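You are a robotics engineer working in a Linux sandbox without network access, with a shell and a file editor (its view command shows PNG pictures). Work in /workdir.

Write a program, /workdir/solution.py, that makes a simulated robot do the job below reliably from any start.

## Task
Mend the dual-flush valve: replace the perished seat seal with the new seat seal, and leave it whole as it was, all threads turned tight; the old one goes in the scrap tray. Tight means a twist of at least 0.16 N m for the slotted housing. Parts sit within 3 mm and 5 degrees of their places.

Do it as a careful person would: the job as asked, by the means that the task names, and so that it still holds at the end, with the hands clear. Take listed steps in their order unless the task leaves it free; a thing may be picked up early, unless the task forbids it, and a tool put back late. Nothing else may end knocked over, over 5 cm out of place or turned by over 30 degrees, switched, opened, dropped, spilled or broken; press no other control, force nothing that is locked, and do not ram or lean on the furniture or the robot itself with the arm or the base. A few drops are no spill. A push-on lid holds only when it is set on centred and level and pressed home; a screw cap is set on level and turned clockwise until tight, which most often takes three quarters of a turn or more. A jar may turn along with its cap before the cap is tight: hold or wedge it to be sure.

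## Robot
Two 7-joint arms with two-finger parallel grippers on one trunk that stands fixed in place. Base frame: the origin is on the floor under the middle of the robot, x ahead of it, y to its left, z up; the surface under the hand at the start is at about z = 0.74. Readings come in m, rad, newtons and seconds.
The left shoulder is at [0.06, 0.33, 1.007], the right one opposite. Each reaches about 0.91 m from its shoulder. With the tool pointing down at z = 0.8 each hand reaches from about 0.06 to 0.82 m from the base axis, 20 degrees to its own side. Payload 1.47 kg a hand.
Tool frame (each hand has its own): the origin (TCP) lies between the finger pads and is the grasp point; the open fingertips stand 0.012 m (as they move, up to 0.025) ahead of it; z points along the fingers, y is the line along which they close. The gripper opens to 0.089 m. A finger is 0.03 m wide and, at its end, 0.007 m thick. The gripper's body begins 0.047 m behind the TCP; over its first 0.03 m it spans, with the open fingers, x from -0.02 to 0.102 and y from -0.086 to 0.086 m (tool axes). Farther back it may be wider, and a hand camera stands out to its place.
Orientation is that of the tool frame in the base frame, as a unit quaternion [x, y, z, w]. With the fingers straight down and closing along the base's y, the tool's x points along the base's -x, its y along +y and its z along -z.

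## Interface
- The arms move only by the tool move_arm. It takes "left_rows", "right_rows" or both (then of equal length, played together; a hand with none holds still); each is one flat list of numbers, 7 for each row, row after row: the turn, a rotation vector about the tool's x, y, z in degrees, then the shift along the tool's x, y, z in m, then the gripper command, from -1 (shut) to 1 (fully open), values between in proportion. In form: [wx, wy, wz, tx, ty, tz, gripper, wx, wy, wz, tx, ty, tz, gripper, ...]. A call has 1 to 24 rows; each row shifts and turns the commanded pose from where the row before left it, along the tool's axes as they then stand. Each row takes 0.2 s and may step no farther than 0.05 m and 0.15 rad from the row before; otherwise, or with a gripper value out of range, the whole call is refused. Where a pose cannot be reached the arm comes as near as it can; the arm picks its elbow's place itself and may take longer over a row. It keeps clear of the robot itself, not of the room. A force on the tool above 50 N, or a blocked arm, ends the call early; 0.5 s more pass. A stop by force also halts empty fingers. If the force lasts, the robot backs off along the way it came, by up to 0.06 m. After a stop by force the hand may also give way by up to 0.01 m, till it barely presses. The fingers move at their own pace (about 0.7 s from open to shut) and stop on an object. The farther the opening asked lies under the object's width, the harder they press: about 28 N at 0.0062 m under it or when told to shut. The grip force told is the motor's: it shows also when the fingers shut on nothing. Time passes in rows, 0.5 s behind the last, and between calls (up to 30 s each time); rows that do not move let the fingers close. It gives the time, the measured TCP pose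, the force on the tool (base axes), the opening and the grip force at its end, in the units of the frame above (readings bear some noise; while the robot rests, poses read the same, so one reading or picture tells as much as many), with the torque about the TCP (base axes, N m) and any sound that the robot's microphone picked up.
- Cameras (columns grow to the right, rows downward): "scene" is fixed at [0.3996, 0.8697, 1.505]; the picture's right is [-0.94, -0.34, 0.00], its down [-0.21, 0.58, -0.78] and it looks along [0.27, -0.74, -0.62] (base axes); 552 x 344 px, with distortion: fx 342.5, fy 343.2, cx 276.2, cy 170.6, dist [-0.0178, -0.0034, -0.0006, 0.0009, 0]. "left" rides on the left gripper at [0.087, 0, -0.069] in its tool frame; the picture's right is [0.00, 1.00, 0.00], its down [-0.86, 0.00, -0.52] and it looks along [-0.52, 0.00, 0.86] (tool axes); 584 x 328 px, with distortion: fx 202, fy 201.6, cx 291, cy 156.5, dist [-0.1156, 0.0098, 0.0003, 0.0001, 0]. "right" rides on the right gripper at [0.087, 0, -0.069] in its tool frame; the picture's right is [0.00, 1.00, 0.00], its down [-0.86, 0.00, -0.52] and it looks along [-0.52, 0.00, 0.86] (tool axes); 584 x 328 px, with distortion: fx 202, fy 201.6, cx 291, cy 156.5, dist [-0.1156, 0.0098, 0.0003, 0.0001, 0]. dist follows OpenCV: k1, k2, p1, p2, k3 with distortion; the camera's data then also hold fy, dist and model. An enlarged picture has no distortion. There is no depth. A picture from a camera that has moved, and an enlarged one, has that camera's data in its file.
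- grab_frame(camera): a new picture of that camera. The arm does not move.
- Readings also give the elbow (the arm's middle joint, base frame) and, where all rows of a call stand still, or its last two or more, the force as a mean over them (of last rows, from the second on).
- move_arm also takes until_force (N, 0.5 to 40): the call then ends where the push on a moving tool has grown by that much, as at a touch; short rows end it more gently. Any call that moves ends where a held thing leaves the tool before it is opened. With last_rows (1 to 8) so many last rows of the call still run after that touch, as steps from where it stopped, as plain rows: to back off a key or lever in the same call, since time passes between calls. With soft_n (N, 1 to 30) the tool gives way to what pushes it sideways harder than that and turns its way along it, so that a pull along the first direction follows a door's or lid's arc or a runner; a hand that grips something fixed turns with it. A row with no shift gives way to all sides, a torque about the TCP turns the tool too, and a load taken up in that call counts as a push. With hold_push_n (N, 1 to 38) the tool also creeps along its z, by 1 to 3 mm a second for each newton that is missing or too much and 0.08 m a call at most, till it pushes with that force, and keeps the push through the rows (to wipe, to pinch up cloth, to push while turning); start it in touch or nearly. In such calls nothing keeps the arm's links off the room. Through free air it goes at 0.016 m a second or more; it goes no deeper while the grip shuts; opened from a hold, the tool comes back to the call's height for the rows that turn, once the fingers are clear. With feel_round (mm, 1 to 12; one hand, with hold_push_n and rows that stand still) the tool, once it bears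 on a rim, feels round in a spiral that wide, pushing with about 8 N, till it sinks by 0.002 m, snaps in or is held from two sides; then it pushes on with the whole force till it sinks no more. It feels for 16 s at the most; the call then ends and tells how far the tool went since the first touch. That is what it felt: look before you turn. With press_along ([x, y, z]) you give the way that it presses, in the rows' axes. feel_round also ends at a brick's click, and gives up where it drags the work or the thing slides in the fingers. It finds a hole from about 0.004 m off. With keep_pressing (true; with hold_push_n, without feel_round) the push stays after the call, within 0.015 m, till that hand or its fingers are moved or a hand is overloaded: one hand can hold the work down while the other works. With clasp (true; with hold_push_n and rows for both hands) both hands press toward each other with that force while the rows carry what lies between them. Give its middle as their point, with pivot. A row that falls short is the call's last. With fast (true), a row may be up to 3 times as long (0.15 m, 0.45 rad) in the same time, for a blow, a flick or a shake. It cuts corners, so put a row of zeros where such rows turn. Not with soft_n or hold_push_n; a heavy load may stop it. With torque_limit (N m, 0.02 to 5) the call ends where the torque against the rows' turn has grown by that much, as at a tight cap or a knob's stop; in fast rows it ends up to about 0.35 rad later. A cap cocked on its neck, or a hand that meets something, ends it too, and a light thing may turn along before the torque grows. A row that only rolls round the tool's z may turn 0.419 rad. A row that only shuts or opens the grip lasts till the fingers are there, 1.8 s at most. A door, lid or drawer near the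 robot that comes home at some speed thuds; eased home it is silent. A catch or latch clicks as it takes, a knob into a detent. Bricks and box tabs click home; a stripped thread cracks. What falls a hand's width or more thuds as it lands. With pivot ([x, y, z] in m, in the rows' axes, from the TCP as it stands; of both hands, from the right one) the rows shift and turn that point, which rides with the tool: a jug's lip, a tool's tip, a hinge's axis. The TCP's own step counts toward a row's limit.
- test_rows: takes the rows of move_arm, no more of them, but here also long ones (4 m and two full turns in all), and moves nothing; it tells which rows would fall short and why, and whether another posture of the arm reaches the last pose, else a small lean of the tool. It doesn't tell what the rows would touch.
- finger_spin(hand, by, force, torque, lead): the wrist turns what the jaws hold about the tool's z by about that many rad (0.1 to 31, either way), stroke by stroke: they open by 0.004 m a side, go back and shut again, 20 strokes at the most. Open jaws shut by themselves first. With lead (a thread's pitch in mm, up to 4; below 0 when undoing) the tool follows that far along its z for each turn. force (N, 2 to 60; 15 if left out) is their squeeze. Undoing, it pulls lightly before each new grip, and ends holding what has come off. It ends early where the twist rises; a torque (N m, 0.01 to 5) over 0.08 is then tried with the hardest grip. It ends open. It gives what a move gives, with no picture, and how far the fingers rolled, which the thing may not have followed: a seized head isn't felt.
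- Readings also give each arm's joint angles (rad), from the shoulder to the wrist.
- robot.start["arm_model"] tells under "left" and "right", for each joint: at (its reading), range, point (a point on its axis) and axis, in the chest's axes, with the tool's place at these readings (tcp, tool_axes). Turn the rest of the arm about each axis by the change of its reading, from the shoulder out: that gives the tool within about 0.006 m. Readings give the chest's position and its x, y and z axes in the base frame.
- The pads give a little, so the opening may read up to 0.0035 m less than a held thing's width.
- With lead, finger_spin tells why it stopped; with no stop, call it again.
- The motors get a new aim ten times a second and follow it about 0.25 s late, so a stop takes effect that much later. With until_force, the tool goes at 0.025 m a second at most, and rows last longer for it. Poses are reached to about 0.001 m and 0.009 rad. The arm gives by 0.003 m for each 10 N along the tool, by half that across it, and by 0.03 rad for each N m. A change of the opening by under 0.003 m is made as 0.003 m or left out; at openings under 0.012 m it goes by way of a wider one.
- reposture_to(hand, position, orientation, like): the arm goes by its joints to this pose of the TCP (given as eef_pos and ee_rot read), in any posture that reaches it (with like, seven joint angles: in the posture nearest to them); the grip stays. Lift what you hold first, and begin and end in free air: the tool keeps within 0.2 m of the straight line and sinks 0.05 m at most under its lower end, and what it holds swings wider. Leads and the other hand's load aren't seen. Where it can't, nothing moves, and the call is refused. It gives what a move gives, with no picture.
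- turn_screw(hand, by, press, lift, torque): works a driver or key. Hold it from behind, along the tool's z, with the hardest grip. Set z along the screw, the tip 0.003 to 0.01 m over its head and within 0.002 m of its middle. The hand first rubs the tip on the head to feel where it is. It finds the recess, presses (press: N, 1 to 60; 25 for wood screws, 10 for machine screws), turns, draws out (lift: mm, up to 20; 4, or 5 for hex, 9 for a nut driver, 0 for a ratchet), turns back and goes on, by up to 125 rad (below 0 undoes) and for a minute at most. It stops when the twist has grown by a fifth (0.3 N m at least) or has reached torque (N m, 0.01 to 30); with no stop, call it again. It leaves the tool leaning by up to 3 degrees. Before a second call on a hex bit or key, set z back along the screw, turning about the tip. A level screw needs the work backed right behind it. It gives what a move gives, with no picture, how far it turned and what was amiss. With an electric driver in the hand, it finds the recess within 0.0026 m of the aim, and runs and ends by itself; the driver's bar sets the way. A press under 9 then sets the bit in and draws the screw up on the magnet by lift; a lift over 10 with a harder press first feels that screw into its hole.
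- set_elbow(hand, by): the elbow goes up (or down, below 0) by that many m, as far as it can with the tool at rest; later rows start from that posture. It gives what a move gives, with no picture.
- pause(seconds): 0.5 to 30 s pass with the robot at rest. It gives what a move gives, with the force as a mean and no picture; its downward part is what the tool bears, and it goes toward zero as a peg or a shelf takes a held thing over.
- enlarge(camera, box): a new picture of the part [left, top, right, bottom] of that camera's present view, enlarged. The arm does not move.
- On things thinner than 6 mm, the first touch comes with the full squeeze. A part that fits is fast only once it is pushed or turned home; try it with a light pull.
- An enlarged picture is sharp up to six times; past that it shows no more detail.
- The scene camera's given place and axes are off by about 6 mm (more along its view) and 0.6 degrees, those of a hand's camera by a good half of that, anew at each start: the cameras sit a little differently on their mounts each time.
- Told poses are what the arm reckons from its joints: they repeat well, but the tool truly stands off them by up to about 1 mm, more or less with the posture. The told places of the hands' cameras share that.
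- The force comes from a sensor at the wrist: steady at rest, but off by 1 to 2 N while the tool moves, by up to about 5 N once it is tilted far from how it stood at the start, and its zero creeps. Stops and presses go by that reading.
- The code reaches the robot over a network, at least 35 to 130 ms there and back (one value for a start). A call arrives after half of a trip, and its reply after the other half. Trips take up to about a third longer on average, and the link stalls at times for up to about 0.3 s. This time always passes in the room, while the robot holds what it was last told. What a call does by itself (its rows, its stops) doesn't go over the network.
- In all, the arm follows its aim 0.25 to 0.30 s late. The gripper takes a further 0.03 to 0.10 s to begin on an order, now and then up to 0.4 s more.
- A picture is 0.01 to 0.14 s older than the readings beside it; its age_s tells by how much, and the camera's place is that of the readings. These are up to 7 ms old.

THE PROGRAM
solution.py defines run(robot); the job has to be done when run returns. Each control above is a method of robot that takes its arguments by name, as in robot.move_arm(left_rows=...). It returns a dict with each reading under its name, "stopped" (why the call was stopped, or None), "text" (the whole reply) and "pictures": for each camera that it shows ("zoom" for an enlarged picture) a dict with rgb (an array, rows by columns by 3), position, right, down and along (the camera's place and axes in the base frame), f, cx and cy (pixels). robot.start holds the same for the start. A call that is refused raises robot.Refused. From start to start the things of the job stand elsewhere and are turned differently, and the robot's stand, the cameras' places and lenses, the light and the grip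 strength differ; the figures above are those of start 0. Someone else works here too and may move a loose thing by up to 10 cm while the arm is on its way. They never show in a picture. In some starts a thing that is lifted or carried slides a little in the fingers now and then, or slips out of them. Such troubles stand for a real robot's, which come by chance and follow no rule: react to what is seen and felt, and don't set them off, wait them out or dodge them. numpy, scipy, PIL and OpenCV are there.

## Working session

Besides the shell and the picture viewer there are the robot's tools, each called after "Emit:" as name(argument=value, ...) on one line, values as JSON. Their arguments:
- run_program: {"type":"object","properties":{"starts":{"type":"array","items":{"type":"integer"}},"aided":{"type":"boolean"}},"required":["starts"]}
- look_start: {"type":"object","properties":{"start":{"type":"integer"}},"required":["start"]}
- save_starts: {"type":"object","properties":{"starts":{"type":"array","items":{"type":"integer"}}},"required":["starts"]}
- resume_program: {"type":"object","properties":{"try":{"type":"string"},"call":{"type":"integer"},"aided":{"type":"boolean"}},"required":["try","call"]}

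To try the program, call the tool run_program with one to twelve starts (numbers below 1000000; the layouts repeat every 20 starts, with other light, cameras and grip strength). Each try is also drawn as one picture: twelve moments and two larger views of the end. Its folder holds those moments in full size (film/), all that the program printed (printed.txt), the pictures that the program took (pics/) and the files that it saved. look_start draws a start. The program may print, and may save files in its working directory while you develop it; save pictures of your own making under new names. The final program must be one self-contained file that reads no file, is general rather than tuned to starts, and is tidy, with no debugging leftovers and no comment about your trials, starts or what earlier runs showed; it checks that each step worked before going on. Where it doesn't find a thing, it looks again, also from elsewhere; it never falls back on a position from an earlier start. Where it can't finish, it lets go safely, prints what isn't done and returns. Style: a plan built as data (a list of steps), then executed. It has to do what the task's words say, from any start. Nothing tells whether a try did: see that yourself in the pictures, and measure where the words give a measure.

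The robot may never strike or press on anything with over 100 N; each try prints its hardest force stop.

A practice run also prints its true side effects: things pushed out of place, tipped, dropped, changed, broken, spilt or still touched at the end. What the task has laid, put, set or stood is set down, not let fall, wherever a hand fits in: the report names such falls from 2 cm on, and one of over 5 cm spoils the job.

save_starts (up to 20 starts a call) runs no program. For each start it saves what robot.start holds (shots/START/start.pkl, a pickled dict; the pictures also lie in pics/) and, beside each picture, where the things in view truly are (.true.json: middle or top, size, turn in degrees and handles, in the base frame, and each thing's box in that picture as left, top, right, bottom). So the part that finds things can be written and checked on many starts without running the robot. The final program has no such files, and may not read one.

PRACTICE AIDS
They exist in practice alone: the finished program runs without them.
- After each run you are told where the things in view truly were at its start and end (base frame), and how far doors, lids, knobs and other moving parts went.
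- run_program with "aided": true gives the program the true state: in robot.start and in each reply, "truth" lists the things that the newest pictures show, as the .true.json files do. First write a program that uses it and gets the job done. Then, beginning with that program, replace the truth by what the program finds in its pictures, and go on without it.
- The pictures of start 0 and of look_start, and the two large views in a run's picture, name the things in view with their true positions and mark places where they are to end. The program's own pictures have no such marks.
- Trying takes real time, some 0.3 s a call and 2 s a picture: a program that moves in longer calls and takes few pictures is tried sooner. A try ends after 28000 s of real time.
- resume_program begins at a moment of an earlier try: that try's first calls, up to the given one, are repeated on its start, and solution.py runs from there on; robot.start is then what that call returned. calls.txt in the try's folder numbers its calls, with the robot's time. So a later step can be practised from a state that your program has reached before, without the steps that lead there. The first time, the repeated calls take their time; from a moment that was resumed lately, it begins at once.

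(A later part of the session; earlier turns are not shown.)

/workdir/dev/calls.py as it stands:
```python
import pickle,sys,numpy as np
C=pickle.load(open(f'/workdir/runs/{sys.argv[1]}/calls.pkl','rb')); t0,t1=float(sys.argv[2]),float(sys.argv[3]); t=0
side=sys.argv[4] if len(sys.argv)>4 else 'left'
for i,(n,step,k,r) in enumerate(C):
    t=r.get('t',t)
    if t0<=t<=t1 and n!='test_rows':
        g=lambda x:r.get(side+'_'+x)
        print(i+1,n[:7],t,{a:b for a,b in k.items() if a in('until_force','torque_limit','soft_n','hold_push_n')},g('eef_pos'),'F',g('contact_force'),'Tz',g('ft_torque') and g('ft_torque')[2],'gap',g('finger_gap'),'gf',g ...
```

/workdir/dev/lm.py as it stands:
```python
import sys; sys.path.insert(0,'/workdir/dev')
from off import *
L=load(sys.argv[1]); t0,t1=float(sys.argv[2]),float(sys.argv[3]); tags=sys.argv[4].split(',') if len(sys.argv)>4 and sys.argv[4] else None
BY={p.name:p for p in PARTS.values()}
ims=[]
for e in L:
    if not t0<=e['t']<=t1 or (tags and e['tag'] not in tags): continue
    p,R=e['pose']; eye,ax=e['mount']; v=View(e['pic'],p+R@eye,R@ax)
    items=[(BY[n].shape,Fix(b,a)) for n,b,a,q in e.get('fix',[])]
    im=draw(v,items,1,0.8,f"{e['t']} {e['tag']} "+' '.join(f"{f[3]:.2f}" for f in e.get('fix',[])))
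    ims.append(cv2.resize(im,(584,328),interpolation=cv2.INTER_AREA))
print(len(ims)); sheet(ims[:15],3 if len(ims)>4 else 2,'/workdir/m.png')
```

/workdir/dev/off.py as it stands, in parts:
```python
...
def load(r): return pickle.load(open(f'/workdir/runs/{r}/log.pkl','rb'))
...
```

View /workdir/runs/029_start26/film.png

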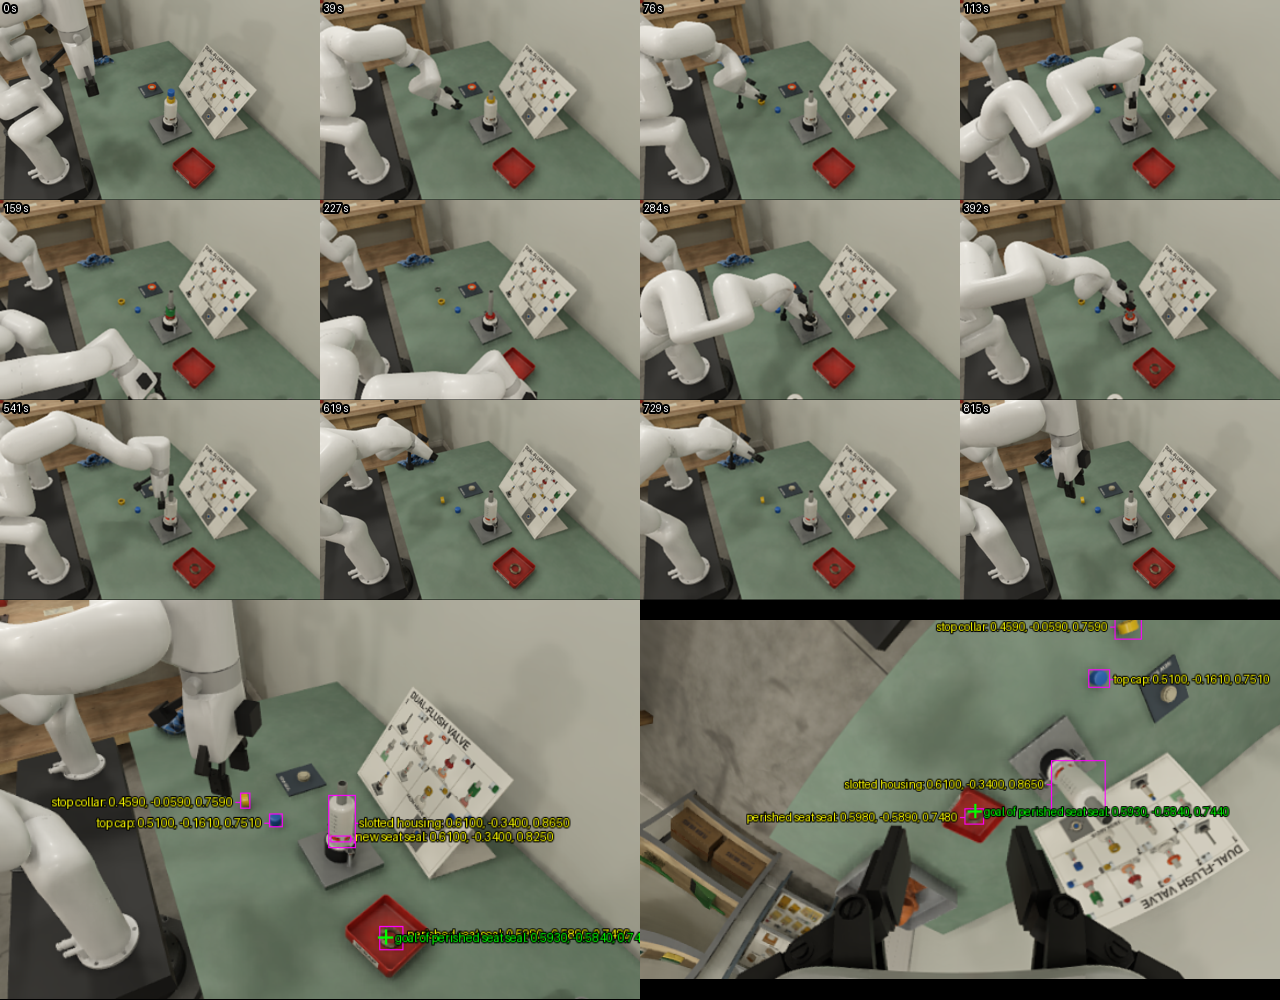

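```bash
cd /workdir; cat runs/029_start26/dev.txt | cut -c1-200 | tail -50; cat runs/029_start35/printed.txt | cut -c1-250 | tail -40; grep -h LOSS runs/0*/dev.txt | cut -c1-200
```

```text
# screw the housing tight t=538.7 call=358
  palm -46.4 [0.64, 0.4, -0.77, 1.74, 0.3, 1.13, -3.06]
   ! t=581.8 ['stopped in row 20 (right hand): the torque grew by the amount asked; the commanded pose is now the measured one']
  unstraddle wound 224.2 T [ 0.02 -0.07  0.28] grips 3
# fit the stop collar t=594.3 call=387
  spot stop coll t=598.3 q=1.00 tilt=0.0 err=[2.0, -0.2, -0.0] T=0 yaw=-54.0
  near stop coll t=607.0 q=1.00 tilt=0.0 err=[0.5, -0.4, -0.0] T=0 yaw=-54.0
  hand stop coll t=614.5 q=0.88 tilt=0.5 err=[0.5, 0.2, 0.9] T=0 yaw=-54.0
     slide [0.0, 0.0, 0.7] gap 0.0376 gf 28.4
   ! t=616.6 ['heard: thud', 'stopped in row 7 (right hand): the held thing left the tool; the commanded pose is now the measured one']
Trouble while trying to fit the stop collar: stopped in row 7 (right hand): the held thing left the tool; the commanded pose is now the measured one
  LOSS stop collar t 619.2 hand at [-0.158  0.281  0.277] now (array([-0.152,  0.281,  0.019]), 90) True
  spot stop coll t=624.9 q=0.81 tilt=0.0 err=[7.4, 0.2, -10.0] T=90 yaw=-102.0
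  near stop coll t=632.7 NONE true=([0.459, -0.059, 0.759], 90) seen=True
  spot stop coll t=636.0 q=0.79 tilt=0.0 err=[4.8, -0.7, -10.0] T=90 yaw=-102.0
  near stop coll t=644.0 NONE true=([0.459, -0.059, 0.759], 90) seen=True
  spot stop coll t=647.5 q=0.80 tilt=0.0 err=[6.1, -0.2, -10.0] T=90 yaw=-102.0
  near stop coll t=655.3 NONE true=([0.459, -0.059, 0.759], 90) seen=True
  spot stop coll t=658.8 q=0.72 tilt=0.0 err=[3.5, -1.2, -10.0] T=90 yaw=-102.0
  near stop coll t=666.6 NONE true=([0.459, -0.059, 0.759], 90) seen=True
Trouble while trying to fit the stop collar: the stop collar isn't where it seemed to be
  spot stop coll t=672.0 q=0.82 tilt=0.0 err=[4.8, -0.7, -10.0] T=90 yaw=-102.0
  near stop coll t=679.8 NONE true=([0.459, -0.059, 0.759], 90) seen=True
  spot stop coll t=683.2 q=0.80 tilt=0.0 err=[6.1, -0.2, -10.0] T=90 yaw=-102.0
  near stop coll t=691.0 NONE true=([0.459, -0.059, 0.759], 90) seen=True
  spot stop coll t=694.3 q=0.75 tilt=0.0 err=[5.5, -0.5, -10.0] T=90 yaw=-102.0
  near stop coll t=702.1 NONE true=([0.459, -0.059, 0.759], 90) seen=True
  spot stop coll t=705.4 q=0.74 tilt=0.0 err=[2.8, -1.5, -10.0] T=90 yaw=-102.0
  near stop coll t=713.6 NONE true=([0.459, -0.059, 0.759], 90) seen=True
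Trouble while trying to fit the stop collar: the stop collar isn't where it seemed to be
  spot stop coll t=719.0 q=0.80 tilt=0.0 err=[4.1, -1.0, -10.0] T=90 yaw=-102.0
  near stop coll t=726.7 NONE true=([0.459, -0.059, 0.759], 90) seen=True
  spot stop coll t=730.2 q=0.83 tilt=0.0 err=[5.5, -0.5, -10.0] T=90 yaw=-102.0
  near stop coll t=738.1 NONE true=([0.459, -0.059, 0.759], 90) seen=True
  spot stop coll t=741.6 q=0.79 tilt=0.0 err=[6.8, 0.0, -10.0] T=90 yaw=-102.0
  near stop coll t=749.5 NONE true=([0.459, -0.059, 0.759], 90) seen=True
  spot stop coll t=752.8 q=0.81 tilt=0.0 err=[4.1, -1.0, -10.0] T=90 yaw=-102.0
  near stop coll t=760.7 NONE true=([0.459, -0.059, 0.759], 90) seen=True
Trouble while trying to fit the stop collar: the stop collar isn't where it seemed to be
  spot stop coll t=766.1 q=0.83 tilt=0.0 err=[5.5, -0.4, -10.0] T=90 yaw=-102.0
  near stop coll t=773.9 NONE true=([0.459, -0.059, 0.759], 90) seen=True
  spot stop coll t=777.3 q=0.80 tilt=0.0 err=[6.8, 0.1, -10.0] T=90 yaw=-102.0
  near stop coll t=785.1 NONE true=([0.459, -0.059, 0.759], 90) seen=True
  spot stop coll t=788.5 q=0.81 tilt=0.0 err=[4.1, -1.0, -10.0] T=90 yaw=-102.0
  near stop coll t=796.3 NONE true=([0.459, -0.059, 0.759], 90) seen=True
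  spot stop coll t=799.7 q=0.83 tilt=0.0 err=[5.5, -0.4, -10.0] T=90 yaw=-102.0
  near stop coll t=807.4 NONE true=([0.459, -0.059, 0.759], 90) seen=True
Trouble while trying to fit the stop collar: the stop collar isn't where it seemed to be
# take the hands clear t=811.5 call=574
Not done: fit the stop collar; press on the top cap
Trouble while trying to press on the top cap: the top cap isn't seen in the fingers
Trouble while getting clear: stopped in row 1 (right hand): the held thing left the tool; the commanded pose is now the measured one
Trouble while trying to press on the top cap: the top cap catches on its way down
Trouble while trying to press on the top cap: the top cap catches on its way down
Trouble while trying to press on the top cap: the top cap catches on its way down
Trouble while trying to press on the top cap: the top cap catches on its way down
Trouble while getting clear: stopped in row 4 (right hand): the held thing left the tool; the commanded pose is now the measured one
Not done: press on the top cap
  LOSS stop collar t 619.2 hand at [-0.158  0.281  0.277] now (array([-0.152,  0.281,  0.019]), 90) True
  LOSS perished seat seal t 288.3 hand at [-0.096 -0.153  0.341] now (array([-0.094, -0.152,  0.344]), 14) True
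  LOSS perished seat seal t 293.7 hand at [-0.097 -0.153  0.361] now (array([-0.095, -0.152,  0.364]), 14) True
  LOSS perished seat seal t 299.1 hand at [-0.096 -0.153  0.381] now (array([-0.094, -0.152,  0.384]), 14) True
  LOSS perished seat seal t 304.5 hand at [-0.096 -0.153  0.4  ] now (array([-0.094, -0.152,  0.404]), 14) True
  LOSS perished seat seal t 309.9 hand at [-0.096 -0.153  0.42 ] now (array([-0.094, -0.153,  0.424]), 14) True
  LOSS perished seat seal t 321.8 hand at [-0.1   -0.154  0.342] now (array([-0.098, -0.154,  0.345]), 14) True
  LOSS perished seat seal t 327.1 hand at [-0.1   -0.154  0.361] now (array([-0.098, -0.154,  0.364]), 14) True
  LOSS perished seat seal t 332.6 hand at [-0.1   -0.155  0.381] now (array([-0.098, -0.154,  0.384]), 14) True
  LOSS perished seat seal t 338.0 hand at [-0.099 -0.155  0.401] now (array([-0.097, -0.154,  0.404]), 14) True
  LOSS perished seat seal t 343.4 hand at [-0.099 -0.155  0.421] now (array([-0.098, -0.154,  0.424]), 14) True
  LOSS perished seat seal t 355.1 hand at [-0.099 -0.154  0.341] now (array([-0.097, -0.153,  0.345]), 14) True
  LOSS perished seat seal t 360.5 hand at [-0.098 -0.154  0.361] now (array([-0.097, -0.153,  0.364]), 14) True
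  LOSS perished seat seal t 365.9 hand at [-0.098 -0.154  0.38 ] now (array([-0.096, -0.154,  0.384]), 14) True
  LOSS perished seat seal t 371.3 hand at [-0.098 -0.154  0.401] now (array([-0.096, -0.153,  0.404]), 14) True
  LOSS perished seat seal t 376.7 hand at [-0.098 -0.154  0.42 ] now (array([-0.096, -0.153,  0.424]), 14) True
  LOSS perished seat seal t 388.3 hand at [-0.1   -0.153  0.341] now (array([-0.098, -0.152,  0.344]), 14) True
  LOSS perished seat seal t 393.7 hand at [-0.1   -0.153  0.361] now (array([-0.098, -0.153,  0.364]), 14) True
  LOSS perished seat seal t 399.1 hand at [-0.1   -0.153  0.381] now (array([-0.098, -0.152,  0.384]), 14) True
  LOSS perished seat seal t 404.5 hand at [-0.1   -0.153  0.401] now (array([-0.098, -0.153,  0.404]), 14) True
  LOSS perished seat seal t 409.9 hand at [-0.099 -0.153  0.42 ] now (array([-0.097, -0.153,  0.424]), 14) True
  LOSS perished seat seal t 421.5 hand at [-0.1   -0.153  0.341] now (array([-0.098, -0.152,  0.344]), 14) True
  LOSS perished seat seal t 426.9 hand at [-0.1   -0.152  0.361] now (array([-0.098, -0.152,  0.364]), 14) True
  LOSS perished seat seal t 432.3 hand at [-0.1   -0.153  0.381] now (array([-0.098, -0.153,  0.384]), 14) True
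  LOSS perished seat seal t 437.7 hand at [-0.099 -0.153  0.4  ] now (array([-0.097, -0.152,  0.404]), 14) True
  LOSS perished seat seal t 443.2 hand at [-0.099 -0.154  0.421] now (array([-0.097, -0.153,  0.424]), 14) True
  LOSS perished seat seal t 295.5 hand at [ 0.012 -0.228  0.011] now (array([ 0.013, -0.23 ,  0.011]), 7) True
  LOSS perished seat seal t 317.8 hand at [-0.3    0.099  0.007] now (array([-0.299,  0.099,  0.006]), 3) True
  LOSS perished seat seal t 368.1 hand at [ 0.011 -0.229  0.08 ] now (array([ 0.01 , -0.23 ,  0.008]), 0) True
  LOSS lift disc t 384.3 hand at [-0.123 -0.102  0.277] now (array([-0.082, -0.137,  0.007]), 180) True
  LOSS top cap t 624.4 hand at [-0.181  0.1    0.029] now (array([-0.104,  0.108,  0.011]), 180) True
  LOSS top cap t 627.5 hand at [-0.181  0.1    0.029] now (array([-0.104,  0.108,  0.011]), 180) True
  LOSS top cap t 679.7 hand at [-0.     0.002  0.239] now (array([-0.002,  0.002,  0.25 ]), 180) True
  LOSS top cap t 746.5 hand at [-0.002  0.001  0.239] now (array([-0.003,  0.001,  0.25 ]), 179) True
  LOSS top cap t 813.5 hand at [ 0.002 -0.002  0.239] now (array([ 0.   , -0.002,  0.25 ]), 180) True
  LOSS top cap t 882.2 hand at [-0.001 -0.001  0.239] now (array([-0.004, -0.001,  0.25 ]), 180) True
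  LOSS top cap t 891.9 hand at [-0.18   0.1    0.147] now (array([0.034, 0.097, 0.015]), 90) True
```

```bash
cd /workdir; python3 - <<'E'
import pickle,glob,collections,re,json
seen=collections.Counter()
for f in sorted(glob.glob('runs/*/calls.pkl')):
    try: C=pickle.load(open(f,'rb'))
    except Exception as e: continue
    for n,step,k,r in C:
        if n=='test_rows':
            t=re.sub(r'[-\d.]+','#',r['text'])
            if seen[t]==0: print(f,repr(r['text'][:600]), [a for a in r if a!='text'])
            seen[t]+=1
E
echo; grep -h "  hand " runs/029*/dev.txt | awk '{for(i=1;i<=NF;i++) if($i ~ /^T=/) print $2,$3,$i}' | sort | uniq -c
python3 - <<'E'
import json
for t in json.load(open('/workdir/shots/0/pics/000_scene.true.json')) if 0 else []: print(t)
import glob
f=glob.glob('/workdir/shots/0/**/*left*.true.json',recursive=True)[0]
d=json.load(open(f)); 
for t in (d if isinstance(d,list) else d.get('things',d)): print(t)
E
python3 dev/calls.py 029_start24 255 275 left | cut -c1-200 | head -20;  grep -n "#" runs/029_start24/dev.txt
```

```text
runs/016_start20/calls.pkl 'every row is in reach' ['stopped', 'every row is in reach']
runs/027_start22/calls.pkl 'right hand would fall short: row 1 (row 1: joint 1, 7 at its end (1 is at the shoulder); short by 0.113 m and 0.314 rad; another posture of the arm reaches the last pose)' ['stopped', 'right hand would fall short']
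runs/029_start27/calls.pkl 'left hand would fall short: row 1, 2 (row 1: the arm is stretched; short by 0.025 m and 0.017 rad; another posture of the arm reaches the last pose)' ['stopped', 'left hand would fall short']
runs/029_start27/calls.pkl 'left hand would fall short: row 1, 2 (row 1: the arm is stretched; short by 0.042 m and 0.087 rad; no clear posture reaches the last pose from here)' ['stopped', 'left hand would fall short']
runs/029_start27/calls.pkl 'left hand would fall short: row 1, 2 (row 1: joint 7 at its end (1 is at the shoulder); short by 0.019 m and 0.017 rad; another posture of the arm reaches the last pose)' ['stopped', 'left hand would fall short']
runs/029_start27/calls.pkl 'left hand would fall short: row 1 (row 1: joint 7 at its end (1 is at the shoulder); short by 0.021 m and 0.017 rad; another posture of the arm reaches the last pose)' ['stopped', 'left hand would fall short']
runs/029_start33/calls.pkl 'left hand would fall short: row 1 (row 1: the arm is stretched; short by 0.005 m and 0.0 rad; another posture of the arm reaches the last pose)' ['stopped', 'left hand would fall short']

     28 ballast r T=0
      3 ballast r T=1
      1 ballast r T=2
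      1 half-flus t=202.3 T=0
      1 half-flus t=207.5 T=0
      1 half-flus t=208.1 T=0
      1 half-flus t=208.9 T=0
      1 half-flus t=209.9 T=0
      1 half-flus t=211.1 T=0
      1 half-flus t=214.3 T=0
      1 half-flus t=214.4 T=0
      1 half-flus t=215.0 T=0
      1 half-flus t=218.9 T=0
      1 half-flus t=221.2 T=0
      1 half-flus t=225.1 T=0
      1 half-flus t=403.0 T=0
      1 half-flus t=405.7 T=0
      1 half-flus t=407.0 T=0
      1 half-flus t=409.4 T=0
      1 half-flus t=412.9 T=0
      1 half-flus t=414.4 T=0
      1 half-flus t=417.7 T=0
      1 half-flus t=420.4 T=0
      1 half-flus t=421.4 T=0
      1 half-flus t=426.2 T=0
      1 half-flus t=427.4 T=0
      1 half-flus t=428.3 T=0
      1 half-flus t=429.5 T=0
      1 half-flus t=436.5 T=0
      1 half-flus t=439.3 T=0
      1 half-flus t=441.5 T=0
      1 half-flus t=446.8 T=0
      1 half-flus t=448.5 T=0
      1 half-flus t=608.6 T=0
      1 half-flus t=615.4 T=0
     25 lift disc T=0
      7 lift disc T=1
      1 lift disc T=2
      4 new seat T=0
     13 new seat T=1
      5 new seat T=2
      1 perished t=270.6 T=2
      1 perished t=275.8 T=3
      1 perished t=279.1 T=1
      1 perished t=279.8 T=0
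      1 perished t=280.5 T=4
      1 perished t=281.6 T=2
      1 perished t=284.4 T=2
      1 perished t=284.6 T=0
      1 perished t=288.3 T=0
      1 perished t=292.2 T=0
      1 perished t=296.0 T=0
      1 perished t=297.5 T=1
      1 perished t=300.1 T=7
      1 perished t=322.5 T=3
      1 perished t=354.7 T=0
      1 perished t=474.9 T=1
     26 slotted h T=0
      6 slotted h T=1
     29 stop coll T=0
      2 stop coll T=1
     26 top cap T=0
      2 top cap T=1
      4 top cap T=179
      8 top cap T=180
{'name': 'new seat seal', 'centre': [0.623, 0.455, 0.76], 'size': [0.048, 0.048, 0.008], 'yaw': -83.0, 'tilt': 0, 'foot_top_z': [0.756, 0.764], 'box': [339, 159, 357, 173]}
{'name': 'stop collar', 'centre': [0.61, 0.16, 0.934], 'size': [0.038, 0.038, 0.018], 'yaw': -90.0, 'tilt': 0, 'foot_top_z': [0.925, 0.943], 'box': [227, 196, 246, 213]}
{'name': 'slotted housing', 'centre': [0.61, 0.16, 0.865], 'size': [0.059, 0.059, 0.12], 'yaw': -90.0, 'tilt': 0, 'foot_top_z': [0.805, 0.925], 'box': [224, 163, 257, 208]}
{'name': 'top cap', 'centre': [0.61, 0.16, 0.974], 'size': [0.031, 0.031, 0.022], 'yaw': -90.0, 'tilt': 0, 'foot_top_z': [0.963, 0.985], 'box': [223, 209, 241, 228]}
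{'name': 'perished seat seal', 'centre': [0.61, 0.16, 0.825], 'size': [0.048, 0.048, 0.008], 'yaw': -90.0, 'tilt': 0, 'foot_top_z': [0.821, 0.829]}
{'name': 'scrap', 'top': [0.612, -0.101, 0.744], 'size': [0.124, 0.124], 'yaw': -57.0}
169 move_ar 255.6 {} [0.3595, 0.4303, 1.1702] F [-0.1, 0.0, 0.1] Tz 0.01 gap 0.0888 gf 0.1  
170 move_ar 261.0 {'until_force': 8} [0.3596, 0.4303, 1.1702] F [0.0, 0.3, -0.2] Tz 0.01 gap 0.0888 gf 0.0  
171 move_ar 262.2 {'until_force': 8} [0.3596, 0.4303, 1.1702] F [0.1, 0.3, -0.2] Tz 0.02 gap 0.0888 gf 0.0  
172 move_ar 264.6 {'until_force': 2.5} [0.3596, 0.4303, 1.1702] F [0.1, 0.3, 0.0] Tz 0.01 gap 0.0888 gf 0.0 stopped in row 9 (right hand): the force on the tool changed by as muc 
173 move_ar 265.8 {} [0.3596, 0.4303, 1.1702] F [0.0, 0.3, -0.1] Tz 0.01 gap 0.0888 gf 0.0  
174 move_ar 268.2 {'until_force': 6} [0.3597, 0.4303, 1.1702] F [0.2, 0.4, 0.0] Tz 0.02 gap 0.0888 gf 0.1  
175 enlarge 268.2 {} None F None Tz None gap None gf None  
176 move_ar 270.2 {} [0.3597, 0.4303, 1.1701] F [0.2, 0.2, -0.3] Tz 0.01 gap 0.0888 gf 0.1  
178 move_ar 271.9 {} [0.3595, 0.4303, 1.1702] F [-0.1, 0.2, -0.1] Tz 0.01 gap 0.0888 gf 0.1  
179 move_ar 273.5 {} [0.3596, 0.4303, 1.1702] F [-0.2, 0.3, -0.3] Tz 0.02 gap 0.0888 gf 0.0  
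1:# find the valve, the new seal and the scrap tray t=0 call=0
5:# take off the top cap t=15.1 call=18
11:# take off the stop collar t=44.8 call=39
16:# unscrew the housing t=75.3 call=60
19:# take off the housing t=129.3 call=91
24:# take off the ballast ring t=162.7 call=112
29:# take off the float t=197.1 call=133
34:# take off the lift disc t=232.5 call=154
39:# lay the perished seal in the scrap tray t=268.2 call=175
45:# fit the new seal t=306.6 call=202
55:# fit the lift disc t=350.6 call=232
65:# fit the float t=395.7 call=263
75:# fit the ballast ring t=444.1 call=293
85:# fit the housing t=485.2 call=323
93:# screw the housing tight t=531.7 call=353
97:# fit the stop collar t=584.6 call=381
107:# press on the top cap t=623.3 call=410
118:# take the hands clear t=663.5 call=443
```

```bash
cd /workdir; python3 - <<'E'
import pickle,glob
for f in sorted(glob.glob('runs/029*/calls.pkl')):
    C=pickle.load(open(f,'rb')); out=[]
    for st in ('lay the perished','fit the new'):
      for n,step,k,r in C:
        if step.startswith(st) and n=='move_arm':
            g=[(r[s+'_finger_gap'],r[s+'_gripper_force']) for s in ('left','right') if r[s+'_gripper_force']>1]
            if g: out.append(g[0]); break
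    print(f,out)
E
python3 - <<'E'
import pickle
L=pickle.load(open('/workdir/runs/029_start24/log.pkl','rb'))
names={}
for e in L:
    for k,t in e['truth'].items(): names[k]=t
for k,t in names.items(): print(t)
E
python3 dev/lm.py 029_start24 0 20; 
```

```text
runs/029_start24/calls.pkl [(0.0475, 28.0), (0.0472, 27.3)]
runs/029_start25/calls.pkl [(0.048, 28.2), (0.0476, 27.7)]
runs/029_start26/calls.pkl [(0.0476, 27.9), (0.0472, 27.9)]
runs/029_start27/calls.pkl [(0.0472, 26.9)]
runs/029_start28/calls.pkl [(0.0475, 22.0), (0.0475, 21.6)]
runs/029_start29/calls.pkl [(0.0471, 28.3), (0.0477, 28.2)]
runs/029_start30/calls.pkl [(0.0481, 25.2), (0.0476, 24.1)]
runs/029_start31/calls.pkl [(0.0472, 27.9), (0.0476, 27.8)]
runs/029_start32/calls.pkl [(0.0476, 25.0), (0.0473, 24.7)]
runs/029_start33/calls.pkl [(0.048, 28.0), (0.0472, 27.2)]
runs/029_start34/calls.pkl [(0.0472, 28.1), (0.048, 28.0)]
runs/029_start35/calls.pkl [(0.0476, 27.6), (0.0476, 27.7)]
{'name': 'new seat seal', 'centre': [0.66, -0.19, 0.825], 'size': [0.048, 0.048, 0.008], 'yaw': -105.0, 'tilt': 0, 'foot_top_z': [0.821, 0.829]}
{'name': 'stop collar', 'centre': [0.661, -0.189, 0.934], 'size': [0.038, 0.038, 0.018], 'yaw': -89.0, 'tilt': 0, 'foot_top_z': [0.925, 0.943]}
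{'name': 'slotted housing', 'centre': [0.66, -0.19, 0.865], 'size': [0.059, 0.059, 0.12], 'yaw': -71.0, 'tilt': 0, 'foot_top_z': [0.805, 0.925]}
{'name': 'top cap', 'centre': [0.66, -0.19, 0.974], 'size': [0.031, 0.031, 0.022], 'yaw': -89.0, 'tilt': 0, 'foot_top_z': [0.963, 0.985]}
{'name': 'scrap', 'top': [0.681, -0.417, 0.744], 'size': [0.124, 0.124], 'yaw': -89.0}
{'name': 'perished seat seal', 'centre': [0.684, -0.417, 0.748], 'size': [0.048, 0.048, 0.008], 'yaw': -110.0, 'tilt': 0, 'foot_top_z': [0.744, 0.752]}
{'name': 'repair stand', 'centre': [0.66, -0.19, 0.859], 'size': [0.16, 0.16, 0.239], 'yaw': -90.0, 'tilt': 0, 'foot_top_z': [0.74, 0.979]}
{'name': 'scrap tray', 'centre': [0.681, -0.417, 0.757], 'size': [0.13, 0.13, 0.035], 'yaw': -89.0, 'tilt': 0, 'foot_top_z': [0.74, 0.775]}
{'name': 'dual-flush valve leaflet', 'centre': [0.899, -0.075, 0.873], 'size': [0.42, 0.193, 0.265], 'yaw': -102.0, 'tilt': 0, 'foot_top_z': [0.74, 1.005]}
{'name': 'new seal board', 'centre': [0.666, 0.091, 0.75], 'size': [0.11, 0.12, 0.021], 'yaw': -84.0, 'tilt': 0, 'foot_top_z': [0.74, 0.761]}
{'name': 'half-flush float', 'centre': [0.661, -0.189, 0.865], 'size': [0.045, 0.045, 0.04], 'yaw': -90.0, 'tilt': 0, 'foot_top_z': [0.845, 0.885]}
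{'name': 'ballast ring', 'centre': [0.661, -0.19, 0.891], 'size': [0.036, 0.036, 0.012], 'yaw': -90.0, 'tilt': 0, 'foot_top_z': [0.885, 0.897]}
{'name': 'work t-shirt', 'centre': [0.69, -0.859, 0.786], 'corners': [[0.6, -0.792, 0.801], [0.63, -0.968, 0.755], [0.831, -0.929, 0.748], [0.741, -0.731, 0.748]], 'top_z': 0.886, 'own_corners': [[0.692, -0.982, 0.748], [0.67, -0.843, 0.745], [0.816, -0.95, 0.746], [0.629, -0.932, 0.745]], 'lies_open': 0.13, 'neck': [0.72, -0.729, 0.748]}
{'name': 'laundry tub', 'centre': [0.71, -0.85, 0.77], 'size': [0.34, 0.28, 0.06], 'yaw': 0.0, 'tilt': 0, 'foot_top_z': [0.74, 0.8]}
{'name': 'lift disc', 'centre': [0.661, -0.19, 0.837], 'size': [0.046, 0.046, 0.016], 'yaw': -90.0, 'tilt': 0, 'foot_top_z': [0.829, 0.845]}
4
```

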